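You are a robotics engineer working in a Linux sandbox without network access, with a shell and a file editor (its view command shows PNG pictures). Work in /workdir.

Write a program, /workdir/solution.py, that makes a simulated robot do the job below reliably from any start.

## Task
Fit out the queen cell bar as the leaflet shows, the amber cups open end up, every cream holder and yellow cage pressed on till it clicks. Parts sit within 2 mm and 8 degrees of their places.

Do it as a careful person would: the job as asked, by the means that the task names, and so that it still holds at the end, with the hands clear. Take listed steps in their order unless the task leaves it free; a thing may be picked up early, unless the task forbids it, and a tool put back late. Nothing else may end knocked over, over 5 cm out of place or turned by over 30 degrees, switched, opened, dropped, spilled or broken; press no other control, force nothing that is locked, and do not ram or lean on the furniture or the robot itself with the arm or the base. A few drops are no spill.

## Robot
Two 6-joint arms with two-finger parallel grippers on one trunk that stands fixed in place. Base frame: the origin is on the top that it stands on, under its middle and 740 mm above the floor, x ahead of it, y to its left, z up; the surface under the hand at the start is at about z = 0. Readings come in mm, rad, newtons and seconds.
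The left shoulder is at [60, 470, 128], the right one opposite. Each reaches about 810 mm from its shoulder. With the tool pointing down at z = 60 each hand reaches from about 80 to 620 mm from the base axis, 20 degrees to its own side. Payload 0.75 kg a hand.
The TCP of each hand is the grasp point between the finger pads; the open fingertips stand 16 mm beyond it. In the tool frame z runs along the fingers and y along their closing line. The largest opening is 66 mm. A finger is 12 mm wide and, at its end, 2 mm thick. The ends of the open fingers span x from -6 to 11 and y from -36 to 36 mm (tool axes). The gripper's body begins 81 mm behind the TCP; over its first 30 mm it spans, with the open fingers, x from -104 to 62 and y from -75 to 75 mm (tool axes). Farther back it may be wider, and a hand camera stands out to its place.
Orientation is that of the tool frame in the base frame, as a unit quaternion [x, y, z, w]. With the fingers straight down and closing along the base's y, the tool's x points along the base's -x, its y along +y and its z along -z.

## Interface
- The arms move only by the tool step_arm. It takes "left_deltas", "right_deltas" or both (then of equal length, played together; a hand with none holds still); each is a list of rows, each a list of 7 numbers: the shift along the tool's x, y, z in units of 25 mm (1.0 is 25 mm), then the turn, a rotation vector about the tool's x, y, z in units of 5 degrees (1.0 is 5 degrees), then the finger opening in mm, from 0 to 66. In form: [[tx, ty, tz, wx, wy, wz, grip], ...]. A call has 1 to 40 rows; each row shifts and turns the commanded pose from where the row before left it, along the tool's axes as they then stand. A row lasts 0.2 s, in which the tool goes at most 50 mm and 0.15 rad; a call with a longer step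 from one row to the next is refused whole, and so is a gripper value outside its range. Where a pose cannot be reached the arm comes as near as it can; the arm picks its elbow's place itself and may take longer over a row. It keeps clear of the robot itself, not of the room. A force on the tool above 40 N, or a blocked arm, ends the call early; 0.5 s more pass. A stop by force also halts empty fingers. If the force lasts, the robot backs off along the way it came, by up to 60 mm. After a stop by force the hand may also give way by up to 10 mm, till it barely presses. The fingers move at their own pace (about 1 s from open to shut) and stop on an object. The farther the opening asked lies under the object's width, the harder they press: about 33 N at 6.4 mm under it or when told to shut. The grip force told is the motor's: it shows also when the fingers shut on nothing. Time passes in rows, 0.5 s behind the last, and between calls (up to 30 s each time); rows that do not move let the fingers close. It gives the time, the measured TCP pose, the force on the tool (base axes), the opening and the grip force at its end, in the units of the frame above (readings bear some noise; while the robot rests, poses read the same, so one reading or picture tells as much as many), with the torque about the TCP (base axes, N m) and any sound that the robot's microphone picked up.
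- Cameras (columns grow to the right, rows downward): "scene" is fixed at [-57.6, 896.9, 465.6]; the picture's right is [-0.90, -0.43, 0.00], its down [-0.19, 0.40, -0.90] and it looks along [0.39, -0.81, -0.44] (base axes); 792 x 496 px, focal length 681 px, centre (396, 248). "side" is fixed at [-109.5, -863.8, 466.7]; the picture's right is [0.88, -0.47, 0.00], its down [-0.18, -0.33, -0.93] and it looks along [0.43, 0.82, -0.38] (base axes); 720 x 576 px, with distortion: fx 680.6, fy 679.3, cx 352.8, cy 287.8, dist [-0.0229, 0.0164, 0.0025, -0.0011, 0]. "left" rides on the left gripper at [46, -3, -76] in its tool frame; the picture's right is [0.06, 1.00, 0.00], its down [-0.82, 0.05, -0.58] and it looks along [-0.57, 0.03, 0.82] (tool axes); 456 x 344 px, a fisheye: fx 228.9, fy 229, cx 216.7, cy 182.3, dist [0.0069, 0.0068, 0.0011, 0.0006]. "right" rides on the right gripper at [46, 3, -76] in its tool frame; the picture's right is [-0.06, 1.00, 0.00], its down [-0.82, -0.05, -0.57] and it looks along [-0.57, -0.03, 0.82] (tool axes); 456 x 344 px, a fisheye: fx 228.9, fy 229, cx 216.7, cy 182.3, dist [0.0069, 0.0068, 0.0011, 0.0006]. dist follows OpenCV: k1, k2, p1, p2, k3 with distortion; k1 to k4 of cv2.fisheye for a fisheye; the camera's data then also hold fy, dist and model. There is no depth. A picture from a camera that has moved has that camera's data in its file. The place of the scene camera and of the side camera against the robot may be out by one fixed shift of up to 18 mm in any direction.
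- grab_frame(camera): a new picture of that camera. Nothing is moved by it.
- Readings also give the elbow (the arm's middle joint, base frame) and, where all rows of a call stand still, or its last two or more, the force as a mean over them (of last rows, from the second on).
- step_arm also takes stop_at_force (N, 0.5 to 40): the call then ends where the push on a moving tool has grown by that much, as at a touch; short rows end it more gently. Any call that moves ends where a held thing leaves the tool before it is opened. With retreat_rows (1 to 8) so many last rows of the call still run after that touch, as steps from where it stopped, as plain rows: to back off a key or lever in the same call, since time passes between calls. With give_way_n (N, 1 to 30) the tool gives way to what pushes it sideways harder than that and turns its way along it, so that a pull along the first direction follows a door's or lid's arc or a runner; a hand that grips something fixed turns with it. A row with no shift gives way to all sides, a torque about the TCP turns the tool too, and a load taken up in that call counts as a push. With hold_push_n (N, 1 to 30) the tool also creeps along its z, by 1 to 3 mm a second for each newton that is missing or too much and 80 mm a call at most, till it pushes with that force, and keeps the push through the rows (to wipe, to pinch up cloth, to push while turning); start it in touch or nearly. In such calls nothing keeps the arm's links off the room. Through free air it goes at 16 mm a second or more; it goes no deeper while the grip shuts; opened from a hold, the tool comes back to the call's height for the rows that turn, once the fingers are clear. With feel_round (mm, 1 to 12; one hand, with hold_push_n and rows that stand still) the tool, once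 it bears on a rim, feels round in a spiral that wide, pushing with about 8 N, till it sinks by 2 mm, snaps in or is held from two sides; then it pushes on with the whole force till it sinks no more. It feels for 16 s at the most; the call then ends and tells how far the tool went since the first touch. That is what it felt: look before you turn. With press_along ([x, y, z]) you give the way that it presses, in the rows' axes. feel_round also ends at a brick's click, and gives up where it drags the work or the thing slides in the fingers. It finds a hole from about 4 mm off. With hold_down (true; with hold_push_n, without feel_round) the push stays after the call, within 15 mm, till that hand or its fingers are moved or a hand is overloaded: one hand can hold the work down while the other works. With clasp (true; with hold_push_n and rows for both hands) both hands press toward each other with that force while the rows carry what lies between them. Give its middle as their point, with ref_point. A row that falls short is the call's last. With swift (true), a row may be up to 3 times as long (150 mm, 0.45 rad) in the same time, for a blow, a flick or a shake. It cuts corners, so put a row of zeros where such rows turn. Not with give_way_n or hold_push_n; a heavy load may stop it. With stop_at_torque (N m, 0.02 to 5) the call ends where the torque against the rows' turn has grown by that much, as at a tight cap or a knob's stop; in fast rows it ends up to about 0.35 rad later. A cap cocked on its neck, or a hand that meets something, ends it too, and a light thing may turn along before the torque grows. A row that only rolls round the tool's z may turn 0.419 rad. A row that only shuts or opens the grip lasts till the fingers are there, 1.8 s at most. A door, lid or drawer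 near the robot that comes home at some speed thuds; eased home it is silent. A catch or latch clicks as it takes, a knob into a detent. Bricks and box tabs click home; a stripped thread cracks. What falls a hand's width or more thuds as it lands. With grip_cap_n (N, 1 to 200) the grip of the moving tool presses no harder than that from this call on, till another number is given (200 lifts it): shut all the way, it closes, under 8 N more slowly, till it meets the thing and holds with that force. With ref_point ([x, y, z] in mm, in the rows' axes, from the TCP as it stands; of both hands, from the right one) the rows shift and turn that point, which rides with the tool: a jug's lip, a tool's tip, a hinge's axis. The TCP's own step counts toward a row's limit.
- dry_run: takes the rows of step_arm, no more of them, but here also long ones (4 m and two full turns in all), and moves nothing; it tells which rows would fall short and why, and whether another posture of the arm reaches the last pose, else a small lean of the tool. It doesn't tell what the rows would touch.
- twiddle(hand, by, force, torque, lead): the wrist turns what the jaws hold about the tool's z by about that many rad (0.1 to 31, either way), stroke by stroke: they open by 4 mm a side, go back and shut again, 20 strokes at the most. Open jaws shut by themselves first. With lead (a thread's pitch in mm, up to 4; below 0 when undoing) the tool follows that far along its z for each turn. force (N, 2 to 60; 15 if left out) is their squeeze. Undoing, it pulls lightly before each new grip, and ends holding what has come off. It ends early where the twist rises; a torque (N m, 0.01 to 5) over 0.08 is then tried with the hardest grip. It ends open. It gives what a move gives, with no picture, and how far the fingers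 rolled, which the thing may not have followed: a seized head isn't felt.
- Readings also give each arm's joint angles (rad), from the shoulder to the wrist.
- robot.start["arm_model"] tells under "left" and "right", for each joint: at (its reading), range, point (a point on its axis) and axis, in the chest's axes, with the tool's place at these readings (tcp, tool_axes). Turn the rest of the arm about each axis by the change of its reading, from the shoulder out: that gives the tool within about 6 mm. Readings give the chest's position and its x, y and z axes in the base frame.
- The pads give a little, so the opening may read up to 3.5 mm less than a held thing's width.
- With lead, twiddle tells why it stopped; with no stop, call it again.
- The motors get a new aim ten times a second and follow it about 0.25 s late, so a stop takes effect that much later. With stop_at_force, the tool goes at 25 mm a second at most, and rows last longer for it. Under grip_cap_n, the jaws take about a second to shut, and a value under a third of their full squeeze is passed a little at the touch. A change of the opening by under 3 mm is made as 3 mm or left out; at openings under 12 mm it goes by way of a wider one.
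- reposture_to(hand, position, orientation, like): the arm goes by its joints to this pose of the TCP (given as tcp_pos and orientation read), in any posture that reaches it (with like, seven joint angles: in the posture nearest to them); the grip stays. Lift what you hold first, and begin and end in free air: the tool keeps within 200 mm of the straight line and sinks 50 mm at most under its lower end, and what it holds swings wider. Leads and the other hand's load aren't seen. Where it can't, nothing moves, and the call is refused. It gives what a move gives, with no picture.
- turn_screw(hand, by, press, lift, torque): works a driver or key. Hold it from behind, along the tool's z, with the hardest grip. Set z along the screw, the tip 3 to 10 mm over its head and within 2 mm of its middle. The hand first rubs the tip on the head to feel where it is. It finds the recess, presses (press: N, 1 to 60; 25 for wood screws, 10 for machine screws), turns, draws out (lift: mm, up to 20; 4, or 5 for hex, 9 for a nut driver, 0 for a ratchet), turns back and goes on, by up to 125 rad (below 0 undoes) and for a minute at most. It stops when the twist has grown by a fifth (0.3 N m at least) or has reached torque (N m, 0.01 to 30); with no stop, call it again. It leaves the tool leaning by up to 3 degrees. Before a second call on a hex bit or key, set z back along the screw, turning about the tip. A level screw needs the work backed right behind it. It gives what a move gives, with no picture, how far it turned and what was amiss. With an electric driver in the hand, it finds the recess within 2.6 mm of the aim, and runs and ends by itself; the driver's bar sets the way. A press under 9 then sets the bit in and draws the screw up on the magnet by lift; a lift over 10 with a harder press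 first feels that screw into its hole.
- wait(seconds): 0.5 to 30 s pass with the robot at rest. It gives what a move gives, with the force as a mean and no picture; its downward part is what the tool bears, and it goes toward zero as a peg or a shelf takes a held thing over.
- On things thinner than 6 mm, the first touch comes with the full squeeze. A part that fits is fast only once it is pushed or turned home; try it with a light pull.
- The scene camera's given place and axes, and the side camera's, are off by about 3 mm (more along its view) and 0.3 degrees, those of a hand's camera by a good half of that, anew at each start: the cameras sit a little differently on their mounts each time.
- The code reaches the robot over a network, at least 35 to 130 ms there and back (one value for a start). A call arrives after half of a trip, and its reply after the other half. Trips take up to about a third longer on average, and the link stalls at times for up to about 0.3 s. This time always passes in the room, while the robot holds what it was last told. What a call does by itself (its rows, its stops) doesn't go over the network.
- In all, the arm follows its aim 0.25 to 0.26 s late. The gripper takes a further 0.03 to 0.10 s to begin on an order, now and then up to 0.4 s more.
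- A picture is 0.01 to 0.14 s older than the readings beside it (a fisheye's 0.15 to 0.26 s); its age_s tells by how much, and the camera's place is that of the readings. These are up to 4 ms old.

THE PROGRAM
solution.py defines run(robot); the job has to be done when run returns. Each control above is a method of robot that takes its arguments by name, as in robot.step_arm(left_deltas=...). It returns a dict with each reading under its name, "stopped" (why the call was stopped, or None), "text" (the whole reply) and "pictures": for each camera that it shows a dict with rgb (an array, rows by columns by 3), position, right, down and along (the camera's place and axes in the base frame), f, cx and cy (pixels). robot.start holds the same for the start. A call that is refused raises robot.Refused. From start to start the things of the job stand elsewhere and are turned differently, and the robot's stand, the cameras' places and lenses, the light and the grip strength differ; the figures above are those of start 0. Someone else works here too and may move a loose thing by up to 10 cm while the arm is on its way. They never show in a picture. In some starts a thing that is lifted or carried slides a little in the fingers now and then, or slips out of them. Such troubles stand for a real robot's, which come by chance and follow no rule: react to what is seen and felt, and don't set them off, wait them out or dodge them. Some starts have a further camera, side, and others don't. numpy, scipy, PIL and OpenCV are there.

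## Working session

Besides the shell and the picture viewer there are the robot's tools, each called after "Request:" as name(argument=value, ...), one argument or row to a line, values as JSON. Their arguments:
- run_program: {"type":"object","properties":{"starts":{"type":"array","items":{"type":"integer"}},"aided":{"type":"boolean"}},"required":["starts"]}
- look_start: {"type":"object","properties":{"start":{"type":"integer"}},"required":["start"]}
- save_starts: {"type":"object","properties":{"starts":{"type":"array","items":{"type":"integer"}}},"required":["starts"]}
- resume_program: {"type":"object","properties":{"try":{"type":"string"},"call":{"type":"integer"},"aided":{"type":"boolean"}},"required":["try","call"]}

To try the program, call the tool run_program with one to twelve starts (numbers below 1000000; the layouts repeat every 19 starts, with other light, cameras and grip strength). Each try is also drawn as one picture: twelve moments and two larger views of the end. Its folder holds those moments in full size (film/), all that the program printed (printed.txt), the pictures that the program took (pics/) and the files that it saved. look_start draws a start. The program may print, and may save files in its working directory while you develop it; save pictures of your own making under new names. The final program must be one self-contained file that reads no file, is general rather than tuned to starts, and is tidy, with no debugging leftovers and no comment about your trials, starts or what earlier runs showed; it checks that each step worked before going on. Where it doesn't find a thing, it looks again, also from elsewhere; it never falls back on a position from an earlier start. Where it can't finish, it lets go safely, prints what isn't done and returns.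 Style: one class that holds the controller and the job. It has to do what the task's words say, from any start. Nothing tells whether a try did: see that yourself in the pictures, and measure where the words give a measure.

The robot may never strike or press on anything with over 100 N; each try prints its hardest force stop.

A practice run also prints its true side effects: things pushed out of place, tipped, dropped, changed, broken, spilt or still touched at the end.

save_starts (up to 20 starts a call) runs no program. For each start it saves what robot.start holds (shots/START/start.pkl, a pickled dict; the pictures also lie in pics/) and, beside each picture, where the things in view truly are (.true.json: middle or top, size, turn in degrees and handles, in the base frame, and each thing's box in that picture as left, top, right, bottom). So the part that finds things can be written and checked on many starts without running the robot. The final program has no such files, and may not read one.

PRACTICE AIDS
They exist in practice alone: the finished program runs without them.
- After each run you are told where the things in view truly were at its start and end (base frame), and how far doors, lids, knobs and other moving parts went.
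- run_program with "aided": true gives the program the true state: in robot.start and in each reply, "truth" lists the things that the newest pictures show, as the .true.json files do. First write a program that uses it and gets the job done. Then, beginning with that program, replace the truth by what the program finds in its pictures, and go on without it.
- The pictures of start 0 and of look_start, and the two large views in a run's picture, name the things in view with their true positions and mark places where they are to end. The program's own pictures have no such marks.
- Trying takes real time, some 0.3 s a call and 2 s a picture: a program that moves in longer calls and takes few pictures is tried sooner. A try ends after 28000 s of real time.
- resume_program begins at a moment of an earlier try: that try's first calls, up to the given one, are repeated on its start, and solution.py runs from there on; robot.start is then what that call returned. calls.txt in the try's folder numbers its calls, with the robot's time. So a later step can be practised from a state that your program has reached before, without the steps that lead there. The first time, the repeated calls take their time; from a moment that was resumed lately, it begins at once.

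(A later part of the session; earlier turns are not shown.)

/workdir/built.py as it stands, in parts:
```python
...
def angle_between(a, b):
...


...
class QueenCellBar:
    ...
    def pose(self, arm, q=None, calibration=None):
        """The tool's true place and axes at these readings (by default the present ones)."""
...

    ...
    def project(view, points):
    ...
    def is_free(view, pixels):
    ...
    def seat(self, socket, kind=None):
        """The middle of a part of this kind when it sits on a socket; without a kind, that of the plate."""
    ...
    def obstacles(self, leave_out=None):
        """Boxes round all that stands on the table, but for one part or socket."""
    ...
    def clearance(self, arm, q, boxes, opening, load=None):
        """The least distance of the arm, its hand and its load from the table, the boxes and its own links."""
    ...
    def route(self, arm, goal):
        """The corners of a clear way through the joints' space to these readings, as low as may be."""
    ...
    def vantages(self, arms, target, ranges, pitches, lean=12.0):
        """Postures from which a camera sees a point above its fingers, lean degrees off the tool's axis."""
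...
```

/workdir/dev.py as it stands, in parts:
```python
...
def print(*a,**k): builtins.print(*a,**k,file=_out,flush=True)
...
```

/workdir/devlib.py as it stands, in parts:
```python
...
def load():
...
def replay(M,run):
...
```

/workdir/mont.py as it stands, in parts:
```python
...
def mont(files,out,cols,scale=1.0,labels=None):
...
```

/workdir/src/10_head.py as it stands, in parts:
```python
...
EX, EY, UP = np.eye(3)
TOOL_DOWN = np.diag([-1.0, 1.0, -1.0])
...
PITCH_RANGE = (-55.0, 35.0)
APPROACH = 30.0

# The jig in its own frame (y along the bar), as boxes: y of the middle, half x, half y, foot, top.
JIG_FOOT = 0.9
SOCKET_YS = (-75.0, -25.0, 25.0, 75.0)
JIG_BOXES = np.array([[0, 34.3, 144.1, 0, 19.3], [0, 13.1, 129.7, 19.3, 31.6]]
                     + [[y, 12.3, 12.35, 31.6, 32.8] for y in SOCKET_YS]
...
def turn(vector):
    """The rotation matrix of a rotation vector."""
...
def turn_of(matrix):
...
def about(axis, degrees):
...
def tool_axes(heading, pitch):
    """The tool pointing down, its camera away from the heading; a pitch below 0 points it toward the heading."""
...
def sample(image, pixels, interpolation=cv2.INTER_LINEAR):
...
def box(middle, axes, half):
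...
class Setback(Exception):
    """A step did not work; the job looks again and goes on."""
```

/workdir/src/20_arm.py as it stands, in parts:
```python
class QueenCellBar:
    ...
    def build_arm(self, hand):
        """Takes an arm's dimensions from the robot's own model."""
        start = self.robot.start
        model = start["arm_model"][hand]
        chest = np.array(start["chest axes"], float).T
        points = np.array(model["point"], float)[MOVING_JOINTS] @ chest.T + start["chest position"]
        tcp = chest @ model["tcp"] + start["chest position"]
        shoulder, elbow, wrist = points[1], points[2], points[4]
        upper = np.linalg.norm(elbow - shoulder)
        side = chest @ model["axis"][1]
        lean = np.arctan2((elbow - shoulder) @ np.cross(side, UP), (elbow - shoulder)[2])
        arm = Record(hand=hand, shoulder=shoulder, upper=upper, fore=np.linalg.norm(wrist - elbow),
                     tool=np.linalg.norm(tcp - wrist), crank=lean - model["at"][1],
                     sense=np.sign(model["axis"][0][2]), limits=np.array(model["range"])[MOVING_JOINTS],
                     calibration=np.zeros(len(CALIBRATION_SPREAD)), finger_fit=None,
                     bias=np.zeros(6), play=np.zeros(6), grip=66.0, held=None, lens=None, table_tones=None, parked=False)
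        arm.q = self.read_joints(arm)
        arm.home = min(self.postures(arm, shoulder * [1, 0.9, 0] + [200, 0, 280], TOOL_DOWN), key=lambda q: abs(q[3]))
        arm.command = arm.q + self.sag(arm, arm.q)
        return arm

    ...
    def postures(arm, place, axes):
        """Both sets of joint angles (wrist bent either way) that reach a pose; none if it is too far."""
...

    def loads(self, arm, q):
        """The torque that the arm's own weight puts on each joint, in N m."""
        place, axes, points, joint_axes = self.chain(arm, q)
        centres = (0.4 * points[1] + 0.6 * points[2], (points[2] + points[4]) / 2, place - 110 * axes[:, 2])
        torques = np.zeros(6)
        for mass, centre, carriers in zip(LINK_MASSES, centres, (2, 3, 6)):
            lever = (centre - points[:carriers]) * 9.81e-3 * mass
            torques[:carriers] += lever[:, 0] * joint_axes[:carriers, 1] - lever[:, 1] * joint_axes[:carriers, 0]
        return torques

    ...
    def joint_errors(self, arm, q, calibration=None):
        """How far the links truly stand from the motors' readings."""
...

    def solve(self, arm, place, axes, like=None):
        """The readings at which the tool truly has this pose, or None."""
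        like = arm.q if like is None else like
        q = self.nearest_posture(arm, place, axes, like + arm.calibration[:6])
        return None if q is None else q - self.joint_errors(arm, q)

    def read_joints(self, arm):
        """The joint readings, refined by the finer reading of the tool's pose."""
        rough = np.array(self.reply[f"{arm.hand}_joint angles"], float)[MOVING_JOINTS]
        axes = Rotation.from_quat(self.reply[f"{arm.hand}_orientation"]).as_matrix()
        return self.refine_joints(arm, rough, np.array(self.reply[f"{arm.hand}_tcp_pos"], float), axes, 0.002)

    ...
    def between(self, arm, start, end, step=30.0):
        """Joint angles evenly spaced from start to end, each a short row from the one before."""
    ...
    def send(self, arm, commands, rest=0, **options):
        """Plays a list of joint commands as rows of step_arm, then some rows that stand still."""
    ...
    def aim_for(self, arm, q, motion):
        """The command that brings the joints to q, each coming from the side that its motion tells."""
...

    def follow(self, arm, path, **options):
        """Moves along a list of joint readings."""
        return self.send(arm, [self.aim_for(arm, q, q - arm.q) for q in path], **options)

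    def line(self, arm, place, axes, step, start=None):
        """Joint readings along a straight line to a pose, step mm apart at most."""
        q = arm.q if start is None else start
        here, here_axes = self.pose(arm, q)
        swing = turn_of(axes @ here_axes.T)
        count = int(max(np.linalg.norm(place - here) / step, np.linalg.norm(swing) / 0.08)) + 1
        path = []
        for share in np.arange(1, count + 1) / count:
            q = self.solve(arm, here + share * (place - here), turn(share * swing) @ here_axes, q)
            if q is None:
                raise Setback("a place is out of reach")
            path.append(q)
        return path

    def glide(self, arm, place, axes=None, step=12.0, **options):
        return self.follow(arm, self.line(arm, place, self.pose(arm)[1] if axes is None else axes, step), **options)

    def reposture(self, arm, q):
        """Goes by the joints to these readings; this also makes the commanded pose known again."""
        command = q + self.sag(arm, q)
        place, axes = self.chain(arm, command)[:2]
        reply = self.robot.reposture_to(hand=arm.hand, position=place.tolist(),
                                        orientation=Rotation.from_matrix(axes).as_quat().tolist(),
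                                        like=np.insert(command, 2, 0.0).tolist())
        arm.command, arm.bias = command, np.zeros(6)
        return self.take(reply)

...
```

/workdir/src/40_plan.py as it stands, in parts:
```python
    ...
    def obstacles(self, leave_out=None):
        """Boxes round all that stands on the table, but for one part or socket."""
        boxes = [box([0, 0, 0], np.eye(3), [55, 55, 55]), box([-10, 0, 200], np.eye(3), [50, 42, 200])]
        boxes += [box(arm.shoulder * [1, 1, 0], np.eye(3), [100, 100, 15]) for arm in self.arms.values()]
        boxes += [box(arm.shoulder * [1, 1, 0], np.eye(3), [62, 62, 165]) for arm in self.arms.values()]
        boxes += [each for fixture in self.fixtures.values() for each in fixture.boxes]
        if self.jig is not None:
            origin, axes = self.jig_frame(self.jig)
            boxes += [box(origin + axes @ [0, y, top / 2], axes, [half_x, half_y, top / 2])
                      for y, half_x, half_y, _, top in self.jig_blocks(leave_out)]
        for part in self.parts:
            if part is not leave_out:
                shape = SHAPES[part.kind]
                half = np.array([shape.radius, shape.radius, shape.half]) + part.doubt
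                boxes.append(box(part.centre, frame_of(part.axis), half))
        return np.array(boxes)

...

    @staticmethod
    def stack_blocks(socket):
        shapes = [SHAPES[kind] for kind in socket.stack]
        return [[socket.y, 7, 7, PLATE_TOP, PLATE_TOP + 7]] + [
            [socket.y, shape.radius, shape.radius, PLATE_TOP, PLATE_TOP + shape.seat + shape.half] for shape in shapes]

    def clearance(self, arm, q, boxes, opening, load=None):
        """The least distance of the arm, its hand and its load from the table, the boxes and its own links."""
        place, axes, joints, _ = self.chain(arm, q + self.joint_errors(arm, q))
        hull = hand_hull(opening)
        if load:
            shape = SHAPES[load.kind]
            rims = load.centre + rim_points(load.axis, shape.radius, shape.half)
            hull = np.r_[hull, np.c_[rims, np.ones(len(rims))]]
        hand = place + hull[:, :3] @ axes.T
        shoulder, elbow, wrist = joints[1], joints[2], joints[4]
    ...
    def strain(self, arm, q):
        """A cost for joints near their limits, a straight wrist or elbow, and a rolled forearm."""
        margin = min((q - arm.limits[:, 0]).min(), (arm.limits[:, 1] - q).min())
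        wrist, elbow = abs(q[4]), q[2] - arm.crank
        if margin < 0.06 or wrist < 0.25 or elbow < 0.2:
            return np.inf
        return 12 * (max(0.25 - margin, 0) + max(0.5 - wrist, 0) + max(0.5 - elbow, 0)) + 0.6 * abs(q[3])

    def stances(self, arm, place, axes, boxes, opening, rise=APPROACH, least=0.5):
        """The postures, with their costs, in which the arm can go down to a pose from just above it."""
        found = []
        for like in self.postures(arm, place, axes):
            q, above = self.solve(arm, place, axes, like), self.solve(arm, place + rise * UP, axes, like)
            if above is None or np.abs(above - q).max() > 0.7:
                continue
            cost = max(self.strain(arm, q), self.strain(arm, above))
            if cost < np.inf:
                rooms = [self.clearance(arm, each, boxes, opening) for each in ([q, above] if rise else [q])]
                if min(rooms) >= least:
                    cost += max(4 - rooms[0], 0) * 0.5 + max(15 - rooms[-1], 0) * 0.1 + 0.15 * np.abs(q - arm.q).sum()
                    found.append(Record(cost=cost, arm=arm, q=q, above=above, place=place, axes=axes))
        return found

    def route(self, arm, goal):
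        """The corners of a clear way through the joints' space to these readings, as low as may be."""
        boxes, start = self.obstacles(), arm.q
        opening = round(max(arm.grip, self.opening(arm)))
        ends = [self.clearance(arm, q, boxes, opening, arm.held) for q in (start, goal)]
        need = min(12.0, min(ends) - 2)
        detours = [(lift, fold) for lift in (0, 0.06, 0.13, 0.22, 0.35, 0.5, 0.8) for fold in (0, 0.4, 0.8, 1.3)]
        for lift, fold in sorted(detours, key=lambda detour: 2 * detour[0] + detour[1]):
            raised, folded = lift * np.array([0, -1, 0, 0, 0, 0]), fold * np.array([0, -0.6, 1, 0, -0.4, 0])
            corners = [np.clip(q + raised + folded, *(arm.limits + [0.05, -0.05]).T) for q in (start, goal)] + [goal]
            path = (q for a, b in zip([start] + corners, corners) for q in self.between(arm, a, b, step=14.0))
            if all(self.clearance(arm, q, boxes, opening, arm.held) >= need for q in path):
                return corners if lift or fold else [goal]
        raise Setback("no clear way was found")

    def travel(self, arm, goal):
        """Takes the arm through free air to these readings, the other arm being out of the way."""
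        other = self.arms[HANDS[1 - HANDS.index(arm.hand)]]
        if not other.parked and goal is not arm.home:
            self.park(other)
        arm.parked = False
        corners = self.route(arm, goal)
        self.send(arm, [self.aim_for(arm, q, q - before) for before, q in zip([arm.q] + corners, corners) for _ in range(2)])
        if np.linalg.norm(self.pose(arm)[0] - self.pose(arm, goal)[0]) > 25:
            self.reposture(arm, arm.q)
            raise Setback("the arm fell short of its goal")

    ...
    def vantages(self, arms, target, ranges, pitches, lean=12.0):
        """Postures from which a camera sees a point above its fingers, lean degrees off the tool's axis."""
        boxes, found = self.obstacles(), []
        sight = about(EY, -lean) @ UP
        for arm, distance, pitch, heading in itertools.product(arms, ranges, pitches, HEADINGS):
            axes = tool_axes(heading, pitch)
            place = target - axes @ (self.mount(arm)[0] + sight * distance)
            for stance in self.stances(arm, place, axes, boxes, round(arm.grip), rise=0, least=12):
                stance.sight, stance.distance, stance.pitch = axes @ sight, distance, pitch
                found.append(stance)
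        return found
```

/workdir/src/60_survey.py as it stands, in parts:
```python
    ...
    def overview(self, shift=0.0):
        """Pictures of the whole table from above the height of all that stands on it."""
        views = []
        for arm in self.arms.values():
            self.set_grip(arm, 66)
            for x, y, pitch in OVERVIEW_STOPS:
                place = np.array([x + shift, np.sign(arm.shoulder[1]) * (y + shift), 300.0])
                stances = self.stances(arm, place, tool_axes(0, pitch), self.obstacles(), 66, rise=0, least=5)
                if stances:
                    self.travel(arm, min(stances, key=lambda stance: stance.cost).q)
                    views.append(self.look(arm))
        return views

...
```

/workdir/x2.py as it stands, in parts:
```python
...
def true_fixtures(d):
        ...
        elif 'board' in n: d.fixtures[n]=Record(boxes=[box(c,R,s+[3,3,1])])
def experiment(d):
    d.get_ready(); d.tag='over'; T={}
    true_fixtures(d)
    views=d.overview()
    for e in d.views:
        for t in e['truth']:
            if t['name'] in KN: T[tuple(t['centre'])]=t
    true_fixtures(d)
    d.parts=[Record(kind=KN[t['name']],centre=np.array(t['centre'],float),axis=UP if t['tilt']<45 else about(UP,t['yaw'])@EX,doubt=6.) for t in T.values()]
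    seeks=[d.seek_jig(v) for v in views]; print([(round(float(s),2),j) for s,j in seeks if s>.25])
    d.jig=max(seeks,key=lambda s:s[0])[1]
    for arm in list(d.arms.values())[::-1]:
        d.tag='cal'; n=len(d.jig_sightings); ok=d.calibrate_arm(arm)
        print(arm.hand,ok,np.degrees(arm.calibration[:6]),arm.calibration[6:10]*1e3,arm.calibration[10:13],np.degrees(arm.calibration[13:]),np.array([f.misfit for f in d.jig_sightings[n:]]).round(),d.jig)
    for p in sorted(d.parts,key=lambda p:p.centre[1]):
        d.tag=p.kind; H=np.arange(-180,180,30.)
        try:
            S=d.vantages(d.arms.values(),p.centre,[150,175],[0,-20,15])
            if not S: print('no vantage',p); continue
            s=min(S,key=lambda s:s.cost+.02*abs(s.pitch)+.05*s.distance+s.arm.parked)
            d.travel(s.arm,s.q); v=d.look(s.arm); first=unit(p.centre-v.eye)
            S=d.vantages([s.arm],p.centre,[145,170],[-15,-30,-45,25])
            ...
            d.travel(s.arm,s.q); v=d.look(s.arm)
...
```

```bash
cd /workdir; ls runs/021_start10; tail -8 runs/021_start10/calls.txt | cut -c1-300; head -3 runs/021_start10/out.txt runs/021_start9/out.txt runs/021_start5/out.txt | cut -c1-250
cat > t1.py <<'E'
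from devlib import *
M=load()
exec(open('x2.py').read().split('def experiment')[0],vars(M))
for run in ['021_start10','021_start9','021_start5']:
    J,V,L=replay(M,run)
    J.robot.all={t['name']:t for e in L['views'] for t in e['truth']}
    M.true_fixtures(J)
    print(run,len(V),J.jig)
    for v in V[-3:]:
        print(v.arm.hand,v.q,J.pose(v.arm,v.q)[0],J.clearance(v.arm,v.q,J.obstacles(),66))
E
python3 t1.py
```

```text
calls.txt
film
film.png
log.pkl
out.txt
pics
printed.txt
solution.py
58 119.9 s step_arm
59 120.7 s step_arm
60 120.7 s grab_frame
61 129.0 s step_arm
62 129.8 s step_arm
63 129.8 s grab_frame
64 135.9 s step_arm
65 136.8 s reposture_to
==> runs/021_start10/out.txt <==
[(0.51, array([188.,   6.,   0.])), (0.55, array([212.  ,  -6.  ,  -0.07]))]
Traceback (most recent call last):
  File "solution.py", line 837, in run

==> runs/021_start9/out.txt <==
[(0.48, array([146., -60.,   0.])), (0.45, array([167.  , -84.  ,  -0.07]))]
Traceback (most recent call last):
  File "solution.py", line 837, in run

==> runs/021_start5/out.txt <==
[(0.46, array([ 227., -114.,    0.])), (0.48, array([ 257., -129.,    0.])), (0.37, array([ 263., -105.,    0.]))]
right True [-0.   -0.09 -0.33  2.71  0.64 -0.9 ] [-0.68 -1.   -0.65 -2.58] [-1.12 -2.36 -2.1 ] [-0.11 -0.    0.2 ] [ 4.  4. 12.  3.  9.  8. 12. 13.  4.  7. 13.] [242.64 -94.65   0.02]
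Traceback (most recent call last):
021_start10 18 [197.37   0.82   0.01]
right [ 1.31 -0.07  2.17 -0.19  0.64 -2.68] [ 177.62 -111.71   99.4 ] 41.27369839949857
right [ 1.28 -0.02  2.06 -0.16  0.69  0.39] [192.6 -93.9 111.9] 51.242375547273184
right [ 0.77  0.31  1.81  0.82  1.27 -1.97] [237.8  -99.71 102.09] 41.686835341853325
021_start9 12 [158.59 -48.47   0.  ]
right [ 1.21 -0.24  1.58  0.05  1.81  1.22] [ 145.15 -197.81  306.3 ] 15.363838924239037
right [ 1.34 -0.04  1.75 -0.    1.41  1.34] [ 137.74 -121.72  190.8 ] 26.28639371577607
right [1.4  0.47 1.04 0.   1.62 1.05] [136.74  24.39 192.9 ] 10.497539141201749
021_start5 32 [247.69 -98.17   0.  ]
left [ 0.86  0.88  0.8   0.75  1.72 -1.94] [295.19  -8.86 100.11] 19.698641626336176
left [ 1.03  0.86  0.86 -2.37 -1.12  1.81] [ 276.53 -138.35   99.16] 38.138428506799386
left [ 1.22  0.61  1.07  0.02  1.47 -2.65] [233.23 -13.19 109.7 ] 38.27411064270342
```

```bash
cd /workdir && cat > t1.py <<'E'
from devlib import *
M=load()
exec(open('x2.py').read().split('def experiment')[0],vars(M))
for run in ['021_start10','021_start9','021_start5']:
    J,V,L=replay(M,run)
    J.robot.all={t['name']:t for e in L['views'] for t in e['truth']}
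    M.true_fixtures(J)
    arm=V[-1].arm; arm.q=V[-1].q; arm.parked=False
    J.reply=dict(J.reply); 
    seen=[v.q for v in V if v.arm is arm and v.e['tag']=='cal']; attempt=len(seen)
    st=[s for so in J.sockets[::3] for s in J.vantages([arm],J.seat(so),(160,220,300) if attempt>=3 else (230,320),(-45,-25,0,25))]
    nov=[min([np.linalg.norm((s.q - q) * [2, 2, 2, 1, 1.5, 0.6]) for q in seen] + [0.8 if attempt < 3 else 2])- 0.2 * s.cost - s.distance / 200 for s in st]
    print(run,'from',arm.q)
    for i in np.argsort(nov)[::-1][:4]:
        s=st[i]
        try: r=J.route(arm,s.q); r=len(r)
        except M.Setback: r='fail'
        B=J.obstacles()
        print(s.q,s.place.round(),s.pitch,r,np.array([J.clearance(arm,q,B,66) for q in np.linspace(arm.q,s.q,12)]).round())
E
python3 t1.py; ls runs/021_start10/film
```

```text
021_start10 from [ 0.77  0.31  1.81  0.82  1.27 -1.97]
[ 1.59 -0.06  2.32  2.02 -0.66 -1.34] [ 163. -108.  101.] -45 1 [42. 45. 53. 58. 65. 59. 53. 46. 37. 32. 34. 41.]
[ 1.39  0.01  2.02  2.75 -0.81 -2.15] [183. -91. 114.] -25 1 [42. 55. 72. 77. 82. 88. 95. 92. 88. 70. 54. 44.]
[ 0.92  0.2   1.81 -2.67 -1.16 -1.66] [ 232. -107.  102.] 25 1 [42. 39. 31. 45. 56. 56. 76. 87. 73. 68. 66. 45.]
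[ 0.88 -0.06  2.32 -2.03 -0.65  1.49] [ 209. -121.  101.] -45 1 [42. 25. 33. 27. 34. 49. 68. 69. 70. 73. 55. 41.]
021_start9 from [1.4  0.47 1.04 0.   1.62 1.05]
[ 1.37  0.54  0.94 -0.03  1.72 -0.33] [160.  23. 184.] 0 fail [10.  2. -2. -2. -1.  2.  6. 11. 18. 27. 28. 25.]
[ 1.29  0.01  1.71 -0.03  1.48 -0.06] [ 159. -127.  184.] 0 fail [10.  2.  2.  3.  4.  6. 17. 30. 37. 37. 38. 40.]
[1.09 0.54 1.04 0.4  1.67 1.49] [215.   5. 171.] 25 1 [10. 23. 32. 32. 32. 32. 32. 31. 31. 31. 26. 24.]
[0.96 0.24 1.51 0.32 1.7  0.99] [ 219. -124.  171.] 25 1 [10. 21. 32. 31. 25. 24. 23. 23. 22. 22. 22. 21.]
021_start5 from [ 1.22  0.61  1.07  0.02  1.47 -2.65]
[ 1.37  0.56  1.39  2.65 -0.51 -2.49] [ 226. -130.   99.] -45 3 [38. 32. 25. 26. 15.  8.  8. 25. 53. 70. 57. 36.]
[ 1.48  0.68  1.18  2.41 -0.85 -2.  ] [ 213. -141.   99.] -45 fail [38. 31. 32. 26.  9.  2. 34. 52. 42. 32. 22. 12.]
[ 1.38  0.42  1.45  2.74 -1.11 -1.98] [227. -13. 112.] -25 1 [38. 33. 36. 32. 19. 16. 39. 72. 74. 68. 53. 39.]
[ 0.96  0.55  1.27 -2.67 -1.34 -1.63] [281.   8. 101.] 25 1 [38. 61. 66. 72. 81. 91. 94. 86. 78. 71. 60. 43.]
00_0s.png
01_16s.png
02_21s.png
03_34s.png
04_49s.png
05_61s.png
06_67s.png
07_85s.png
08_104s.png
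09_120s.png
10_129s.png
11_137s.png
```

View /workdir/runs/021_start10/film.png

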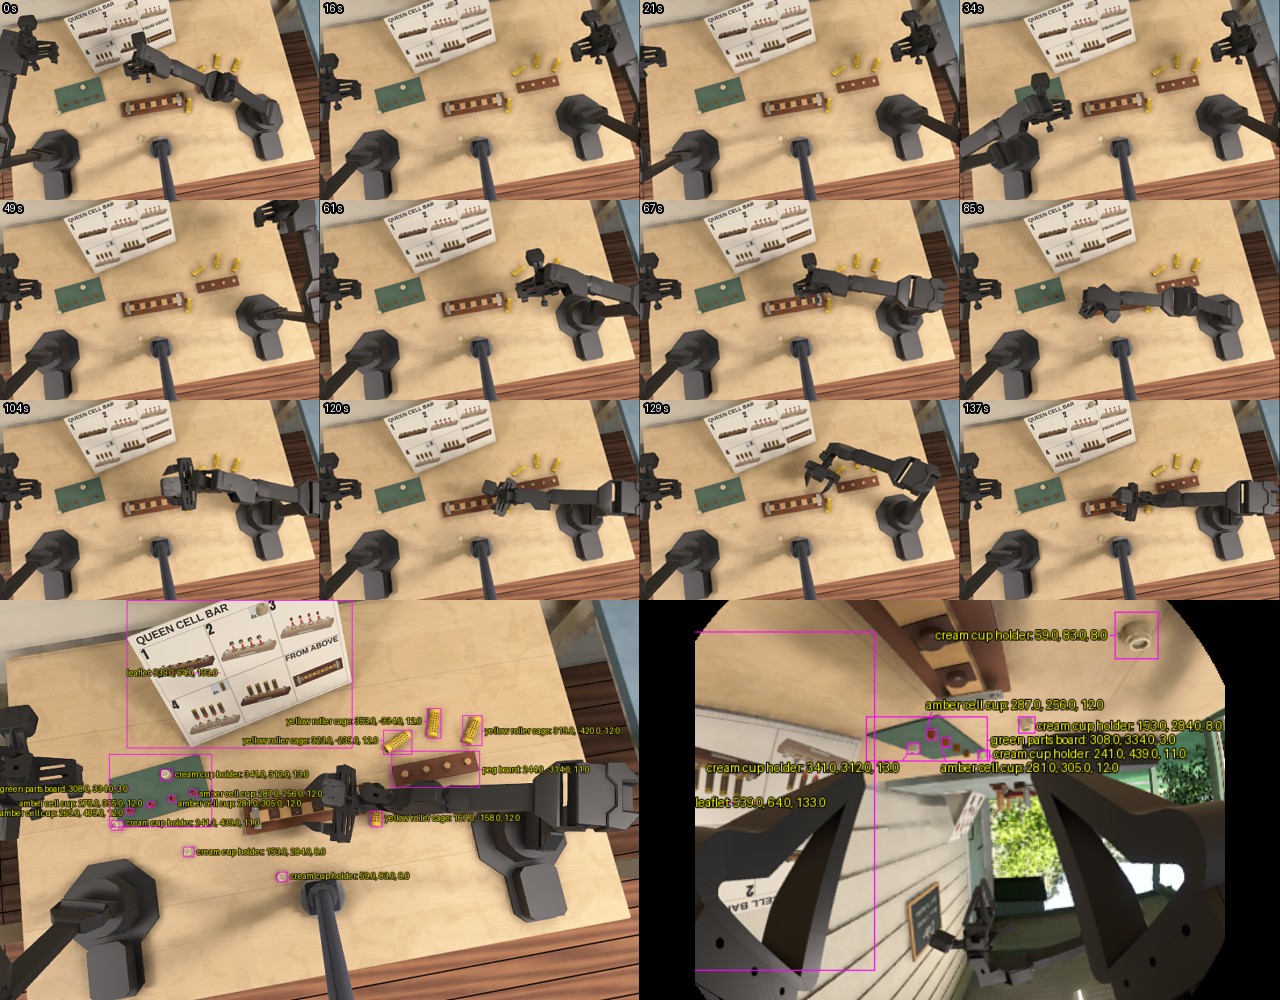

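```bash
cd /workdir && python3 - <<'E'
from devlib import *
st=pickle.load(open('shots/0/start.pkl','rb'))
for cam,pts in (('side',[(124,342),(84,360),(163,355),(124,385),(92,325),(150,322),(115,295),(60,215),(10,140),(100,300),(130,292),(0,150),(22,130)]),('scene',[(633,265),(597,268),(671,265),(650,205),(700,115),(765,10),(635,200),(667,207),(745,5),(785,10)])):
    p=st['pictures'][cam]; R=np.array([p['right'],p['down'],p['along']]).T; e=np.array(p['position'])
    for u,v in pts:
        d=R@[(u-p['cx'])/p['f'],(v-p['cy'])/p['f'],1]; print(cam,(u,v),(e-d*e[1]/d[1]).round(),end='; ')
    print()
a=Image.open('shots/0/pics/000_side.png').crop((0,110,200,400)).resize((600,870))
b=Image.open('shots/0/pics/000_scene.png').crop((570,10,770,300)).resize((600,870))
mont([a,b],'v/a.png',2,.7,['',''])
E
```

```text
side (124, 342) [ 1.  0. 56.]; side (84, 360) [-52.   0.  42.]; side (163, 355) [49.  0. 25.]; side (124, 385) [-7.  0. -8.]; side (92, 325) [-35.   0.  89.]; side (150, 322) [38.  0. 78.]; side (115, 295) [ -2.   0. 125.]; side (60, 215) [-51.   0. 239.]; side (10, 140) [-90.   0. 332.]; side (100, 300) [-21.   0. 122.]; side (130, 292) [ 17.   0. 125.]; side (0, 150) [-102.    0.  321.]; side (22, 130) [-76.   0. 342.]; 
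scene (633, 265) [ 7.  0. 30.]; scene (597, 268) [54.  0. 14.]; scene (671, 265) [-41.   0.  40.]; scene (650, 205) [ -2.   0. 121.]; scene (700, 115) [-40.   0. 246.]; scene (765, 10) [-85.   0. 370.]; scene (635, 200) [ 18.   0. 124.]; scene (667, 207) [-23.   0. 122.]; scene (745, 5) [-64.   0. 374.]; scene (785, 10) [-104.    0.  371.]; 
```

View /workdir/v/a.png

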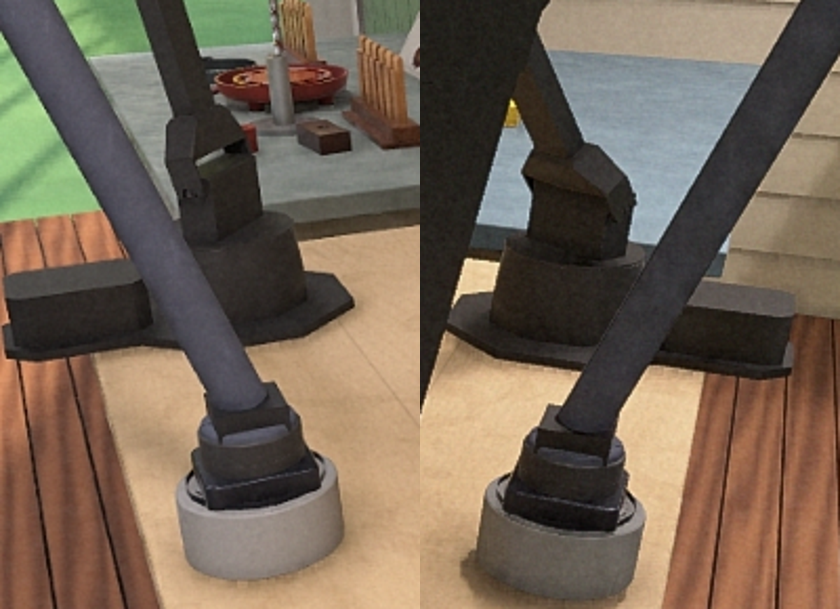

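```bash
cd /workdir && python3 - <<'E'
a=open('src/20_arm.py').read()
i=a.index('    @staticmethod\n    def postures'); j=a.index('    def loads')
a=a[:i]+'''    @staticmethod
    def posture(arm, place, axes):
        """The joint angles that reach a pose, the wrist always bent the same way; None if it is too far."""
        reach = place - arm.tool * axes[:, 2] - arm.shoulder
        span, a, b = np.linalg.norm(reach), arm.upper, arm.fore
        if not abs(a - b) + 1 < span < a + b - 1e-3:
            return None
        heading, slope = np.arctan2(reach[1], reach[0]), np.arctan2(np.hypot(*reach[:2]), reach[2])
        shoulder = slope - np.arccos((a * a + span * span - b * b) / (2 * a * span)) - arm.crank
        fore = slope + np.arccos((b * b + span * span - a * a) / (2 * b * span))
        w = (turn(UP * heading) @ turn(EY * fore)).T @ axes
        return np.array([arm.sense * heading, shoulder, fore - shoulder, arm.sense * np.arctan2(w[1, 2], w[0, 2]),
                         np.arccos(np.clip(w[2, 2], -1, 1)), arm.sense * np.arctan2(w[2, 1], -w[2, 0])])

'''+a[j:]
i=a.index('    def solve('); j=a.index('    def read_joints')
a=a[:i]+'''    def solve(self, arm, place, axes):
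        """The readings at which the tool truly has this pose, or None."""
        q = self.posture(arm, place, axes)
        return None if q is None else q - self.joint_errors(arm, q)

'''+a[j:]
a=a.replace("min(self.postures(arm, shoulder * [1, 0.9, 0] + [200, 0, 280], TOOL_DOWN), key=lambda q: abs(q[3]))","self.posture(arm, shoulder * [1, 0.9, 0] + [200, 0, 300], TOOL_DOWN)")
i=a.index('    def line('); j=a.index('    def reposture')
a=a[:i]+'''    def glide(self, arm, place, axes=None, step=8.0):
        """Moves the tool along a straight line to a pose."""
        here, here_axes = self.pose(arm)
        swing = np.zeros(3) if axes is None else turn_of(axes @ here_axes.T)
        count = int(max(np.linalg.norm(place - here) / step, np.linalg.norm(swing) / 0.08)) + 1
        path = [arm.q]
        for share in np.arange(1, count + 1) / count:
            q = self.solve(arm, here + share * (place - here), turn(share * swing) @ here_axes)
            if q is None or np.abs(q - path[-1]).max() > 0.6:
                raise Setback("a place is out of reach")
            path.append(q)
        return self.send(arm, [self.aim_for(arm, q, q - arm.q) for q in path[1:]])

'''+a[j:]
i=a.index('    def follow('); j=a.index('    def glide(')
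a=a[:i]+a[j:]
open('src/20_arm.py','w').write(a)
p=open('src/40_plan.py').read()
p=p.replace("boxes = [box([0, 0, 0], np.eye(3), [55, 55, 55]), box([-10, 0, 200], np.eye(3), [50, 42, 200])]",
"""boxes = [box([0, 0, 0], np.eye(3), [48, 48, 55]), box([0, 0, 70], np.eye(3), [33, 33, 60]),
                 box([-75, 0, 330], about(EY, -20), [22, 22, 220])]""")
p=p.replace("wrist, elbow = abs(q[4]), q[2] - arm.crank","wrist, elbow = q[4], q[2] - arm.crank")
i=p.index('    def stances('); j=p.index('    def route(')
p=p[:i]+'''    def stance(self, arm, place, axes, boxes, opening, rise=APPROACH, least=0.5):
        """The posture, with its cost, in which the arm can go down to a pose from just above it; or None."""
        q = self.solve(arm, place, axes)
        above = self.solve(arm, place + rise * UP, axes) if rise and q is not None else q
        if above is None or np.abs(above - q).max() > 0.7:
            return None
        cost = max(self.strain(arm, q), self.strain(arm, above))
        rooms = []
        for each in [q, above] if rise else [q]:
            rooms.append(self.clearance(arm, each, boxes, opening) if cost < np.inf else -np.inf)
            if rooms[-1] < least:
                return None
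        cost += max(4 - rooms[0], 0) * 0.5 + max(15 - rooms[-1], 0) * 0.1 + 0.15 * np.abs(q - arm.q).sum()
        return Record(cost=cost, arm=arm, q=q, above=above, place=place, axes=axes)

'''+p[j:]
i=p.index('        detours = '); j=p.index('    def travel(')
p=p[:i]+'''        for detour in DETOURS:
            corners = [np.clip(q + detour, *(arm.limits + [0.05, -0.05]).T) for q in (start, goal)] + [goal]
            path = (q for a, b in zip([start] + corners, corners) for q in self.between(arm, a, b, step=14.0))
            if all(self.clearance(arm, q, boxes, opening, arm.held) >= need for q in path):
                return corners if detour.any() else [goal]
        raise Setback("no clear way was found")

'''+p[j:]
p=p.replace('''            for stance in self.stances(arm, place, axes, boxes, round(arm.grip), rise=0, least=12):
''','''            stance = self.stance(arm, place, axes, boxes, round(arm.grip), rise=0, least=12)
            if stance:
''')
open('src/40_plan.py','w').write(p)
h=open('src/10_head.py').read()
h=h.replace('''APPROACH = 30.0
''','''APPROACH = 30.0
# Ways round an obstacle, smallest first: the arm is raised, drawn in and swung aside.
DETOURS = sorted((np.array([swing, -lift - 0.6 * fold, fold, 0, 0, 0])
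                  for lift in (0, 0.06, 0.13, 0.22, 0.35, 0.5, 0.8) for fold in (0, 0.4, 0.8, 1.3)
                  for swing in (0, -0.15, 0.15, -0.4, 0.4)), key=lambda detour: np.abs(detour) @ [3, 2, 0, 0, 0, 0])
''')
open('src/10_head.py','w').write(h)
s=open('src/60_survey.py').read()
s=s.replace('''                stances = self.stances(arm, place, tool_axes(0, pitch), self.obstacles(), 66, rise=0, least=5)
                if stances:
                    self.travel(arm, min(stances, key=lambda stance: stance.cost).q)
''','''                stance = self.stance(arm, place, tool_axes(0, pitch), self.obstacles(), 66, rise=0, least=5)
                if stance:
                    self.travel(arm, stance.q)
''')
open('src/60_survey.py','w').write(s)
E
python3 t1.py
cat > t2.py <<'E'
from devlib import *
import cv2
M=load()
RUNS=['020_start2','020_start3','021_start1','021_start5','021_start8','021_start9','021_start10','021_start14','021_start16']
ims=[]
for run in RUNS:
    J,V,L=replay(M,run)
    cell=4.; xs,ys=np.arange(-100,850,cell),np.arange(-850,700,cell)
    P=np.stack([*np.meshgrid(xs,ys,indexing='ij'),np.zeros((len(xs),len(ys)))],-1)
    acc=np.zeros(P.shape); w=np.zeros(P.shape[:2])
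    for v in V[2:12]:
        px=J.project(v,P); f=J.is_free(v,px)*np.linalg.norm(P-v.eye,axis=-1)**-8
        acc+=M.sample(v.image,px)*f[...,None]; w+=f
    ims.append(Image.fromarray(np.clip(acc/np.maximum(w,1e-40)[...,None],0,255).astype(np.uint8)[::-1,::-1]))
mont(ims,'v/a.png',3,1.25,RUNS)
E
python3 t2.py
```

```text
021_start10 from [ 0.77  0.31  1.81  0.82  1.27 -1.97]
[ 0.88 -0.06  2.32  1.11  0.64 -1.65] [ 209. -121.  101.] -45 1 [42. 43. 44. 44. 45. 45. 45. 45. 44. 44. 42. 41.]
[ 1.26  0.23  1.66 -0.01  1.25 -2.51] [186. -81. 116.] 0 1 [42. 37. 34. 31. 30. 30. 31. 33. 37. 43. 50. 58.]
[ 0.98  0.64  1.24  0.82  1.27 -1.65] [236.  47. 101.] -45 1 [42. 42. 43. 45. 45. 47. 47. 45. 44. 45. 43. 41.]
[ 1.27  0.24  1.64 -0.01  1.26 -2.16] [184. -76. 116.] 0 1 [42. 38. 35. 33. 32. 32. 33. 35. 39. 44. 50. 53.]
021_start9 from [1.4  0.47 1.04 0.   1.62 1.05]
[ 1.37  0.54  0.94 -0.03  1.72 -0.33] [160.  23. 184.] 0 1 [33. 32. 31. 31. 29. 30. 28. 29. 28. 27. 28. 25.]
[ 1.38  0.57  0.89 -0.03  1.74  2.48] [156.  29. 184.] 0 1 [33. 32. 32. 30. 30. 28. 28. 26. 25. 23. 20. 17.]
[ 1.37  0.55  0.93 -0.03  1.72 -0.68] [161.  24. 184.] 0 1 [33. 32. 31. 30. 31. 29. 30. 28. 29. 26. 26. 24.]
[ 1.37  0.55  0.92 -0.03  1.73 -1.03] [162.  25. 184.] 0 1 [33. 32. 32. 31. 30. 30. 29. 28. 28. 26. 24. 22.]
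021_start5 from [ 1.22  0.61  1.07  0.02  1.47 -2.65]
[ 1.57  0.57  1.38 -0.8   1.29  1.8 ] [200. -21.  99.] -45 1 [38. 40. 41. 37. 35. 32. 31. 33. 30. 18. 28. 26.]
[1.15 0.24 1.76 0.17 0.7  2.77] [237.  21. 101.] 25 1 [38. 42. 44. 45. 47. 43. 39. 36. 35. 35. 39. 43.]
[0.98 0.4  1.51 0.46 1.05 1.82] [268.  17. 101.] 25 1 [38. 39. 39. 41. 45. 39. 35. 34. 34. 36. 39. 43.]
[ 1.55  0.82  0.92 -0.72  1.66  1.89] [202. -37.  99.] -45 1 [38. 37. 36. 36. 35. 32. 29. 26. 24. 23. 19. 14.]
```

View /workdir/v/a.png

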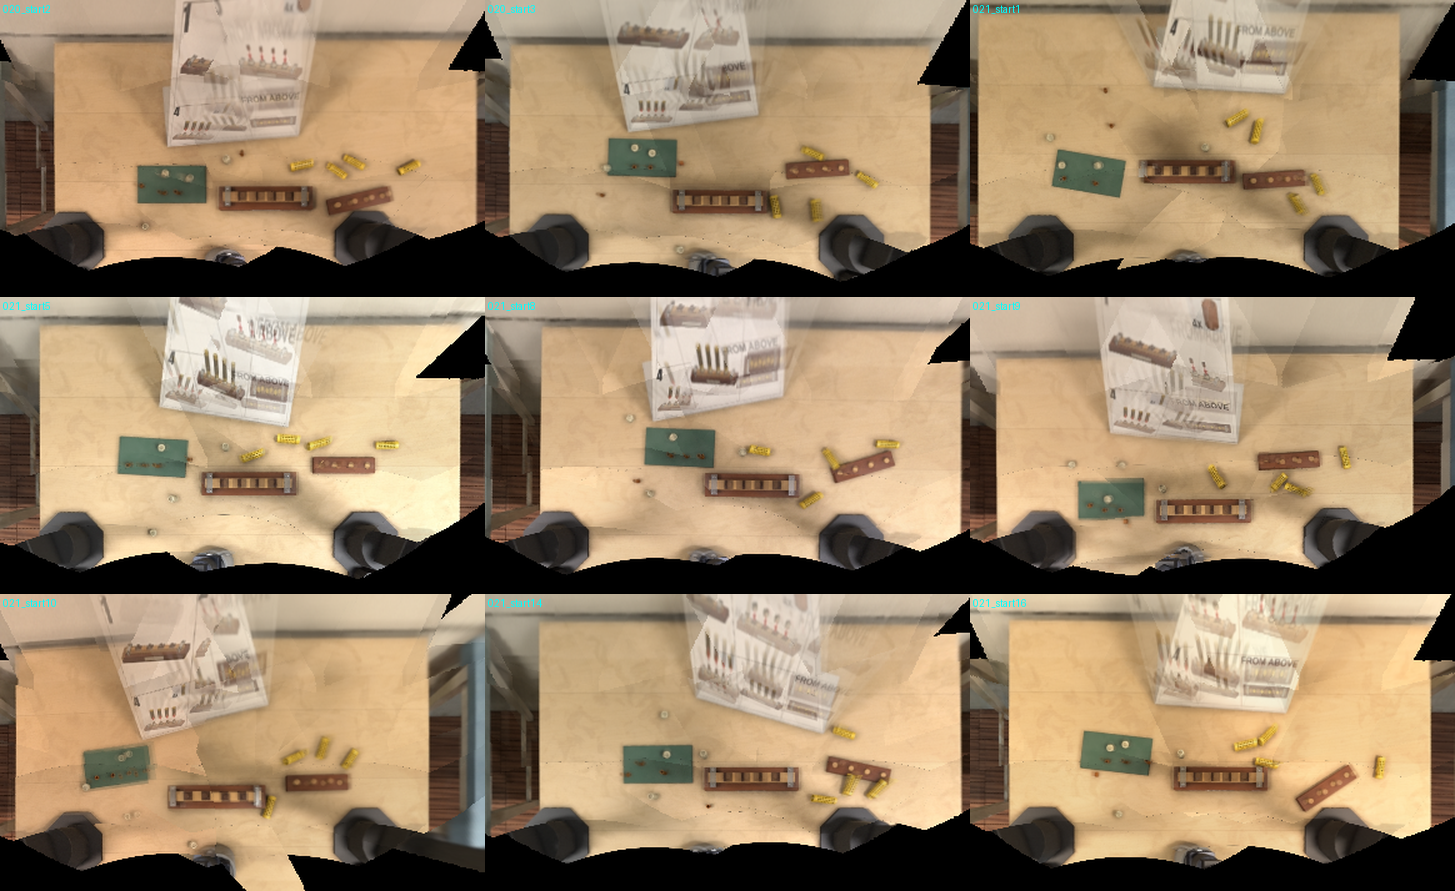

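```bash
cd /workdir && cat > ds.py <<'E'
from devlib import *
import cv2
M=load()
FULL=['020_start2','020_start3','021_start1','021_start8','021_start14','021_start16']
ALL=FULL+['021_start5','021_start9','021_start10']
KN={'cream cup holder':'holder','amber cell cup':'cup','yellow roller cage':'cage'}
def target(J,v):
    "the true part nearest to the aim of a close view"
    c=[t for t in v.e['truth'] if KN.get(t['name'])==v.e['tag']]
    if not c: return None
    R=J.pose(v.arm,v.q)[1]; s=R@M.about(M.EY,-12)@M.UP
    t=min(c,key=lambda t:M.angle_between(s,np.array(t['centre'])-v.eye))
    return t if M.angle_between(s,np.array(t['centre'])-v.eye)<6 else None
def crop(v,px,r,size=150):
    return Image.fromarray(np.clip(v.image,0,255).astype(np.uint8)).crop((int(px[0]-r),int(px[1]-r),int(px[0]+r),int(px[1]+r))).resize((size,size),Image.BICUBIC)
E
cat > t3.py <<'E'
from ds import *
ims=[];lab=[]
for kind,r in (('holder',26),('cup',18),('cage',62)):
  for run in FULL:
    J,V,L=replay(M,run); k=0
    vs=[(v,target(J,v)) for v in V if v.e['tag']==kind]; vs=[(v,t) for v,t in vs if t]
    vs.sort(key=lambda a:-(a[1]['tilt']%90>0 or (kind=='cup' and a[1]['tilt']>0)))
    for v,t in vs[:3 if kind!='cage' else 3]:
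        ims.append(crop(v,J.project(v,t['centre']),r,160)); lab.append(run[9:]+' t%d'%t['tilt'])
mont(ims,'v/a.png',9,1,lab)
E
python3 t3.py
```

```text
(no output)
```

View /workdir/v/a.png

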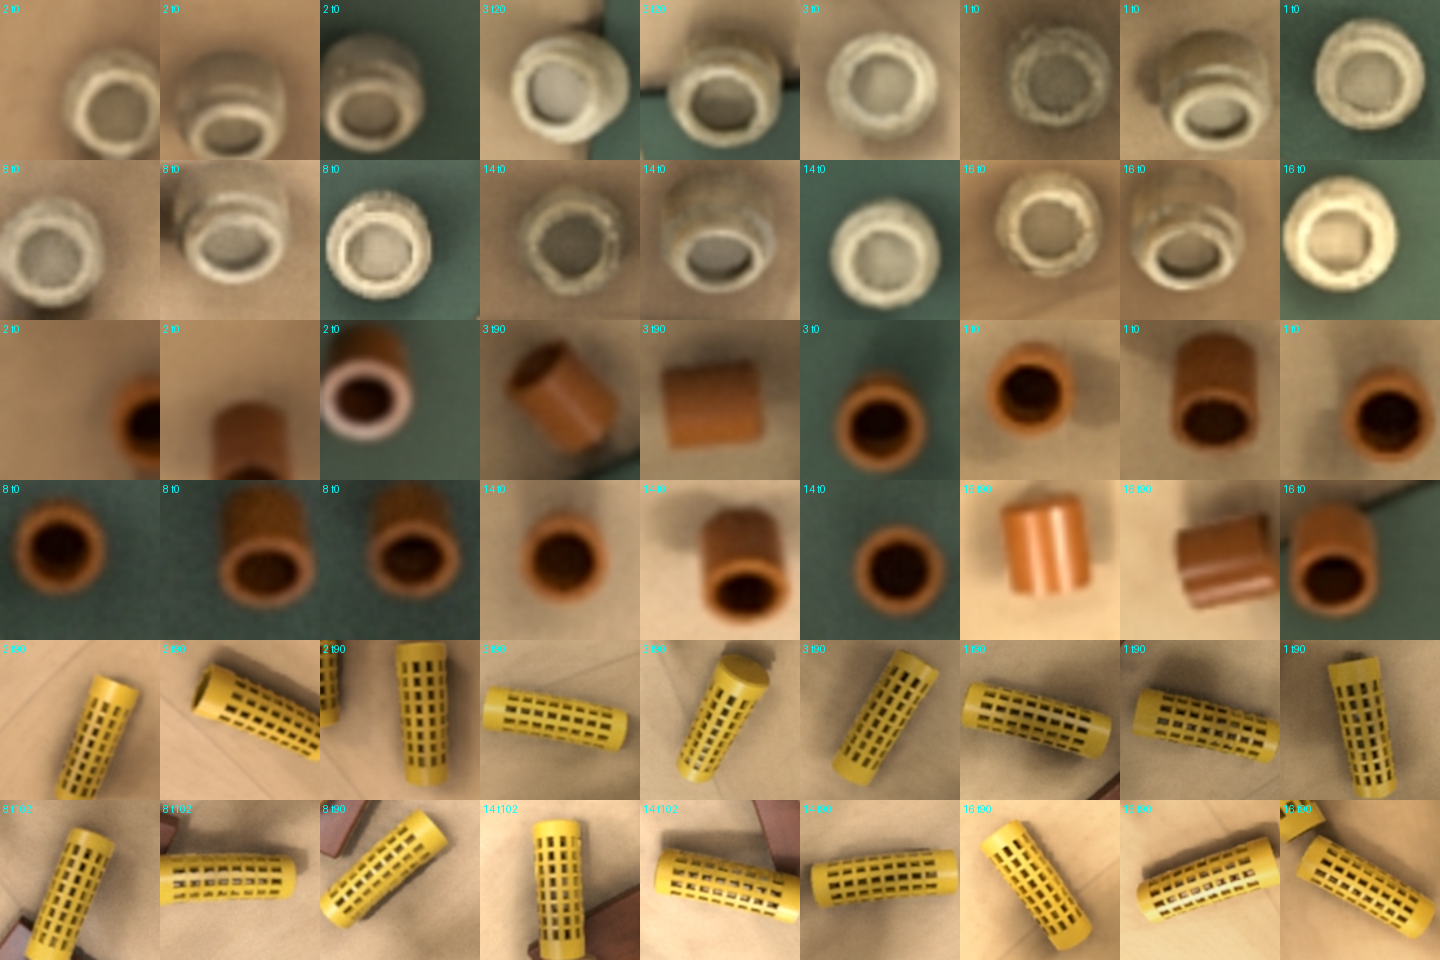

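```bash
cd /workdir && cat > t4.py <<'E'
from ds import *
ims=[];lab=[]
def tones(v):
    r,g,b=np.moveaxis(np.log(cv2.GaussianBlur(v.image,(0,0),0.8)+6),-1,0)
    t=np.stack([g,r-g,b-g],-1)
    rays=v.lens.rays@v.axes.T
    ok=v.free&(rays[...,2]<-.6)&(t[...,1]>.08)&(t[...,1]<.45)&(t[...,0]>4.4)&(t[...,2]<-.15)&(t[...,2]>-.7)
    m=np.median(t[ok],0); return t-m,m
for run in ALL:
    J,V,L=replay(M,run)
    ms=np.array([tones(v)[1] for v in V[2:]]); hs=np.array([v.arm.hand=='left' for v in V[2:]])
    print(run,'L',ms[hs].mean(0),ms[hs].std(0),'R',ms[~hs].mean(0),ms[~hs].std(0))
for run,i in (('021_start9',2),('021_start9',5),('021_start5',6),('021_start14',5),('021_start1',4)):
    J,V,L=replay(M,run); v=V[i]; t=tones(v)[0][:200]
    ims.append(pil(v).crop((0,0,456,200)))
    ims.append(Image.fromarray(np.clip(128-t[...,1]*600,0,255).astype(np.uint8)).convert('RGB'))
    ims.append(Image.fromarray(np.clip(128-(t[...,1]+.6*t[...,2])*800,0,255).astype(np.uint8)).convert('RGB'))
mont(ims,'v/a.png',3,1,['']*len(ims))
E
python3 t4.py
```

```text
020_start2 L [ 4.99  0.24 -0.3 ] [0.1  0.01 0.01] R [ 5.01  0.22 -0.31] [0.1  0.01 0.01]
020_start3 L [ 5.1   0.16 -0.27] [0.06 0.   0.01] R [ 4.99  0.18 -0.29] [0.1  0.01 0.01]
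021_start1 L [ 5.09  0.18 -0.31] [0.08 0.01 0.01] R [ 4.96  0.18 -0.31] [0.16 0.01 0.02]
021_start8 L [ 5.18  0.17 -0.25] [0.07 0.   0.01] R [ 5.13  0.17 -0.23] [0.1  0.01 0.01]
021_start14 L [ 5.11  0.15 -0.26] [0.08 0.01 0.01] R [ 5.15  0.17 -0.26] [0.09 0.01 0.01]
021_start16 L [ 5.23  0.19 -0.33] [0.08 0.02 0.02] R [ 5.14  0.22 -0.34] [0.13 0.01 0.02]
021_start5 L [ 5.26  0.15 -0.25] [0.04 0.   0.01] R [ 5.19  0.14 -0.24] [0.13 0.01 0.01]
021_start9 L [ 5.22  0.19 -0.27] [0.03 0.   0.  ] R [ 5.16  0.17 -0.27] [0.05 0.   0.  ]
021_start10 L [ 5.11  0.25 -0.32] [0.04 0.   0.01] R [ 5.13  0.19 -0.31] [0.06 0.   0.01]
```

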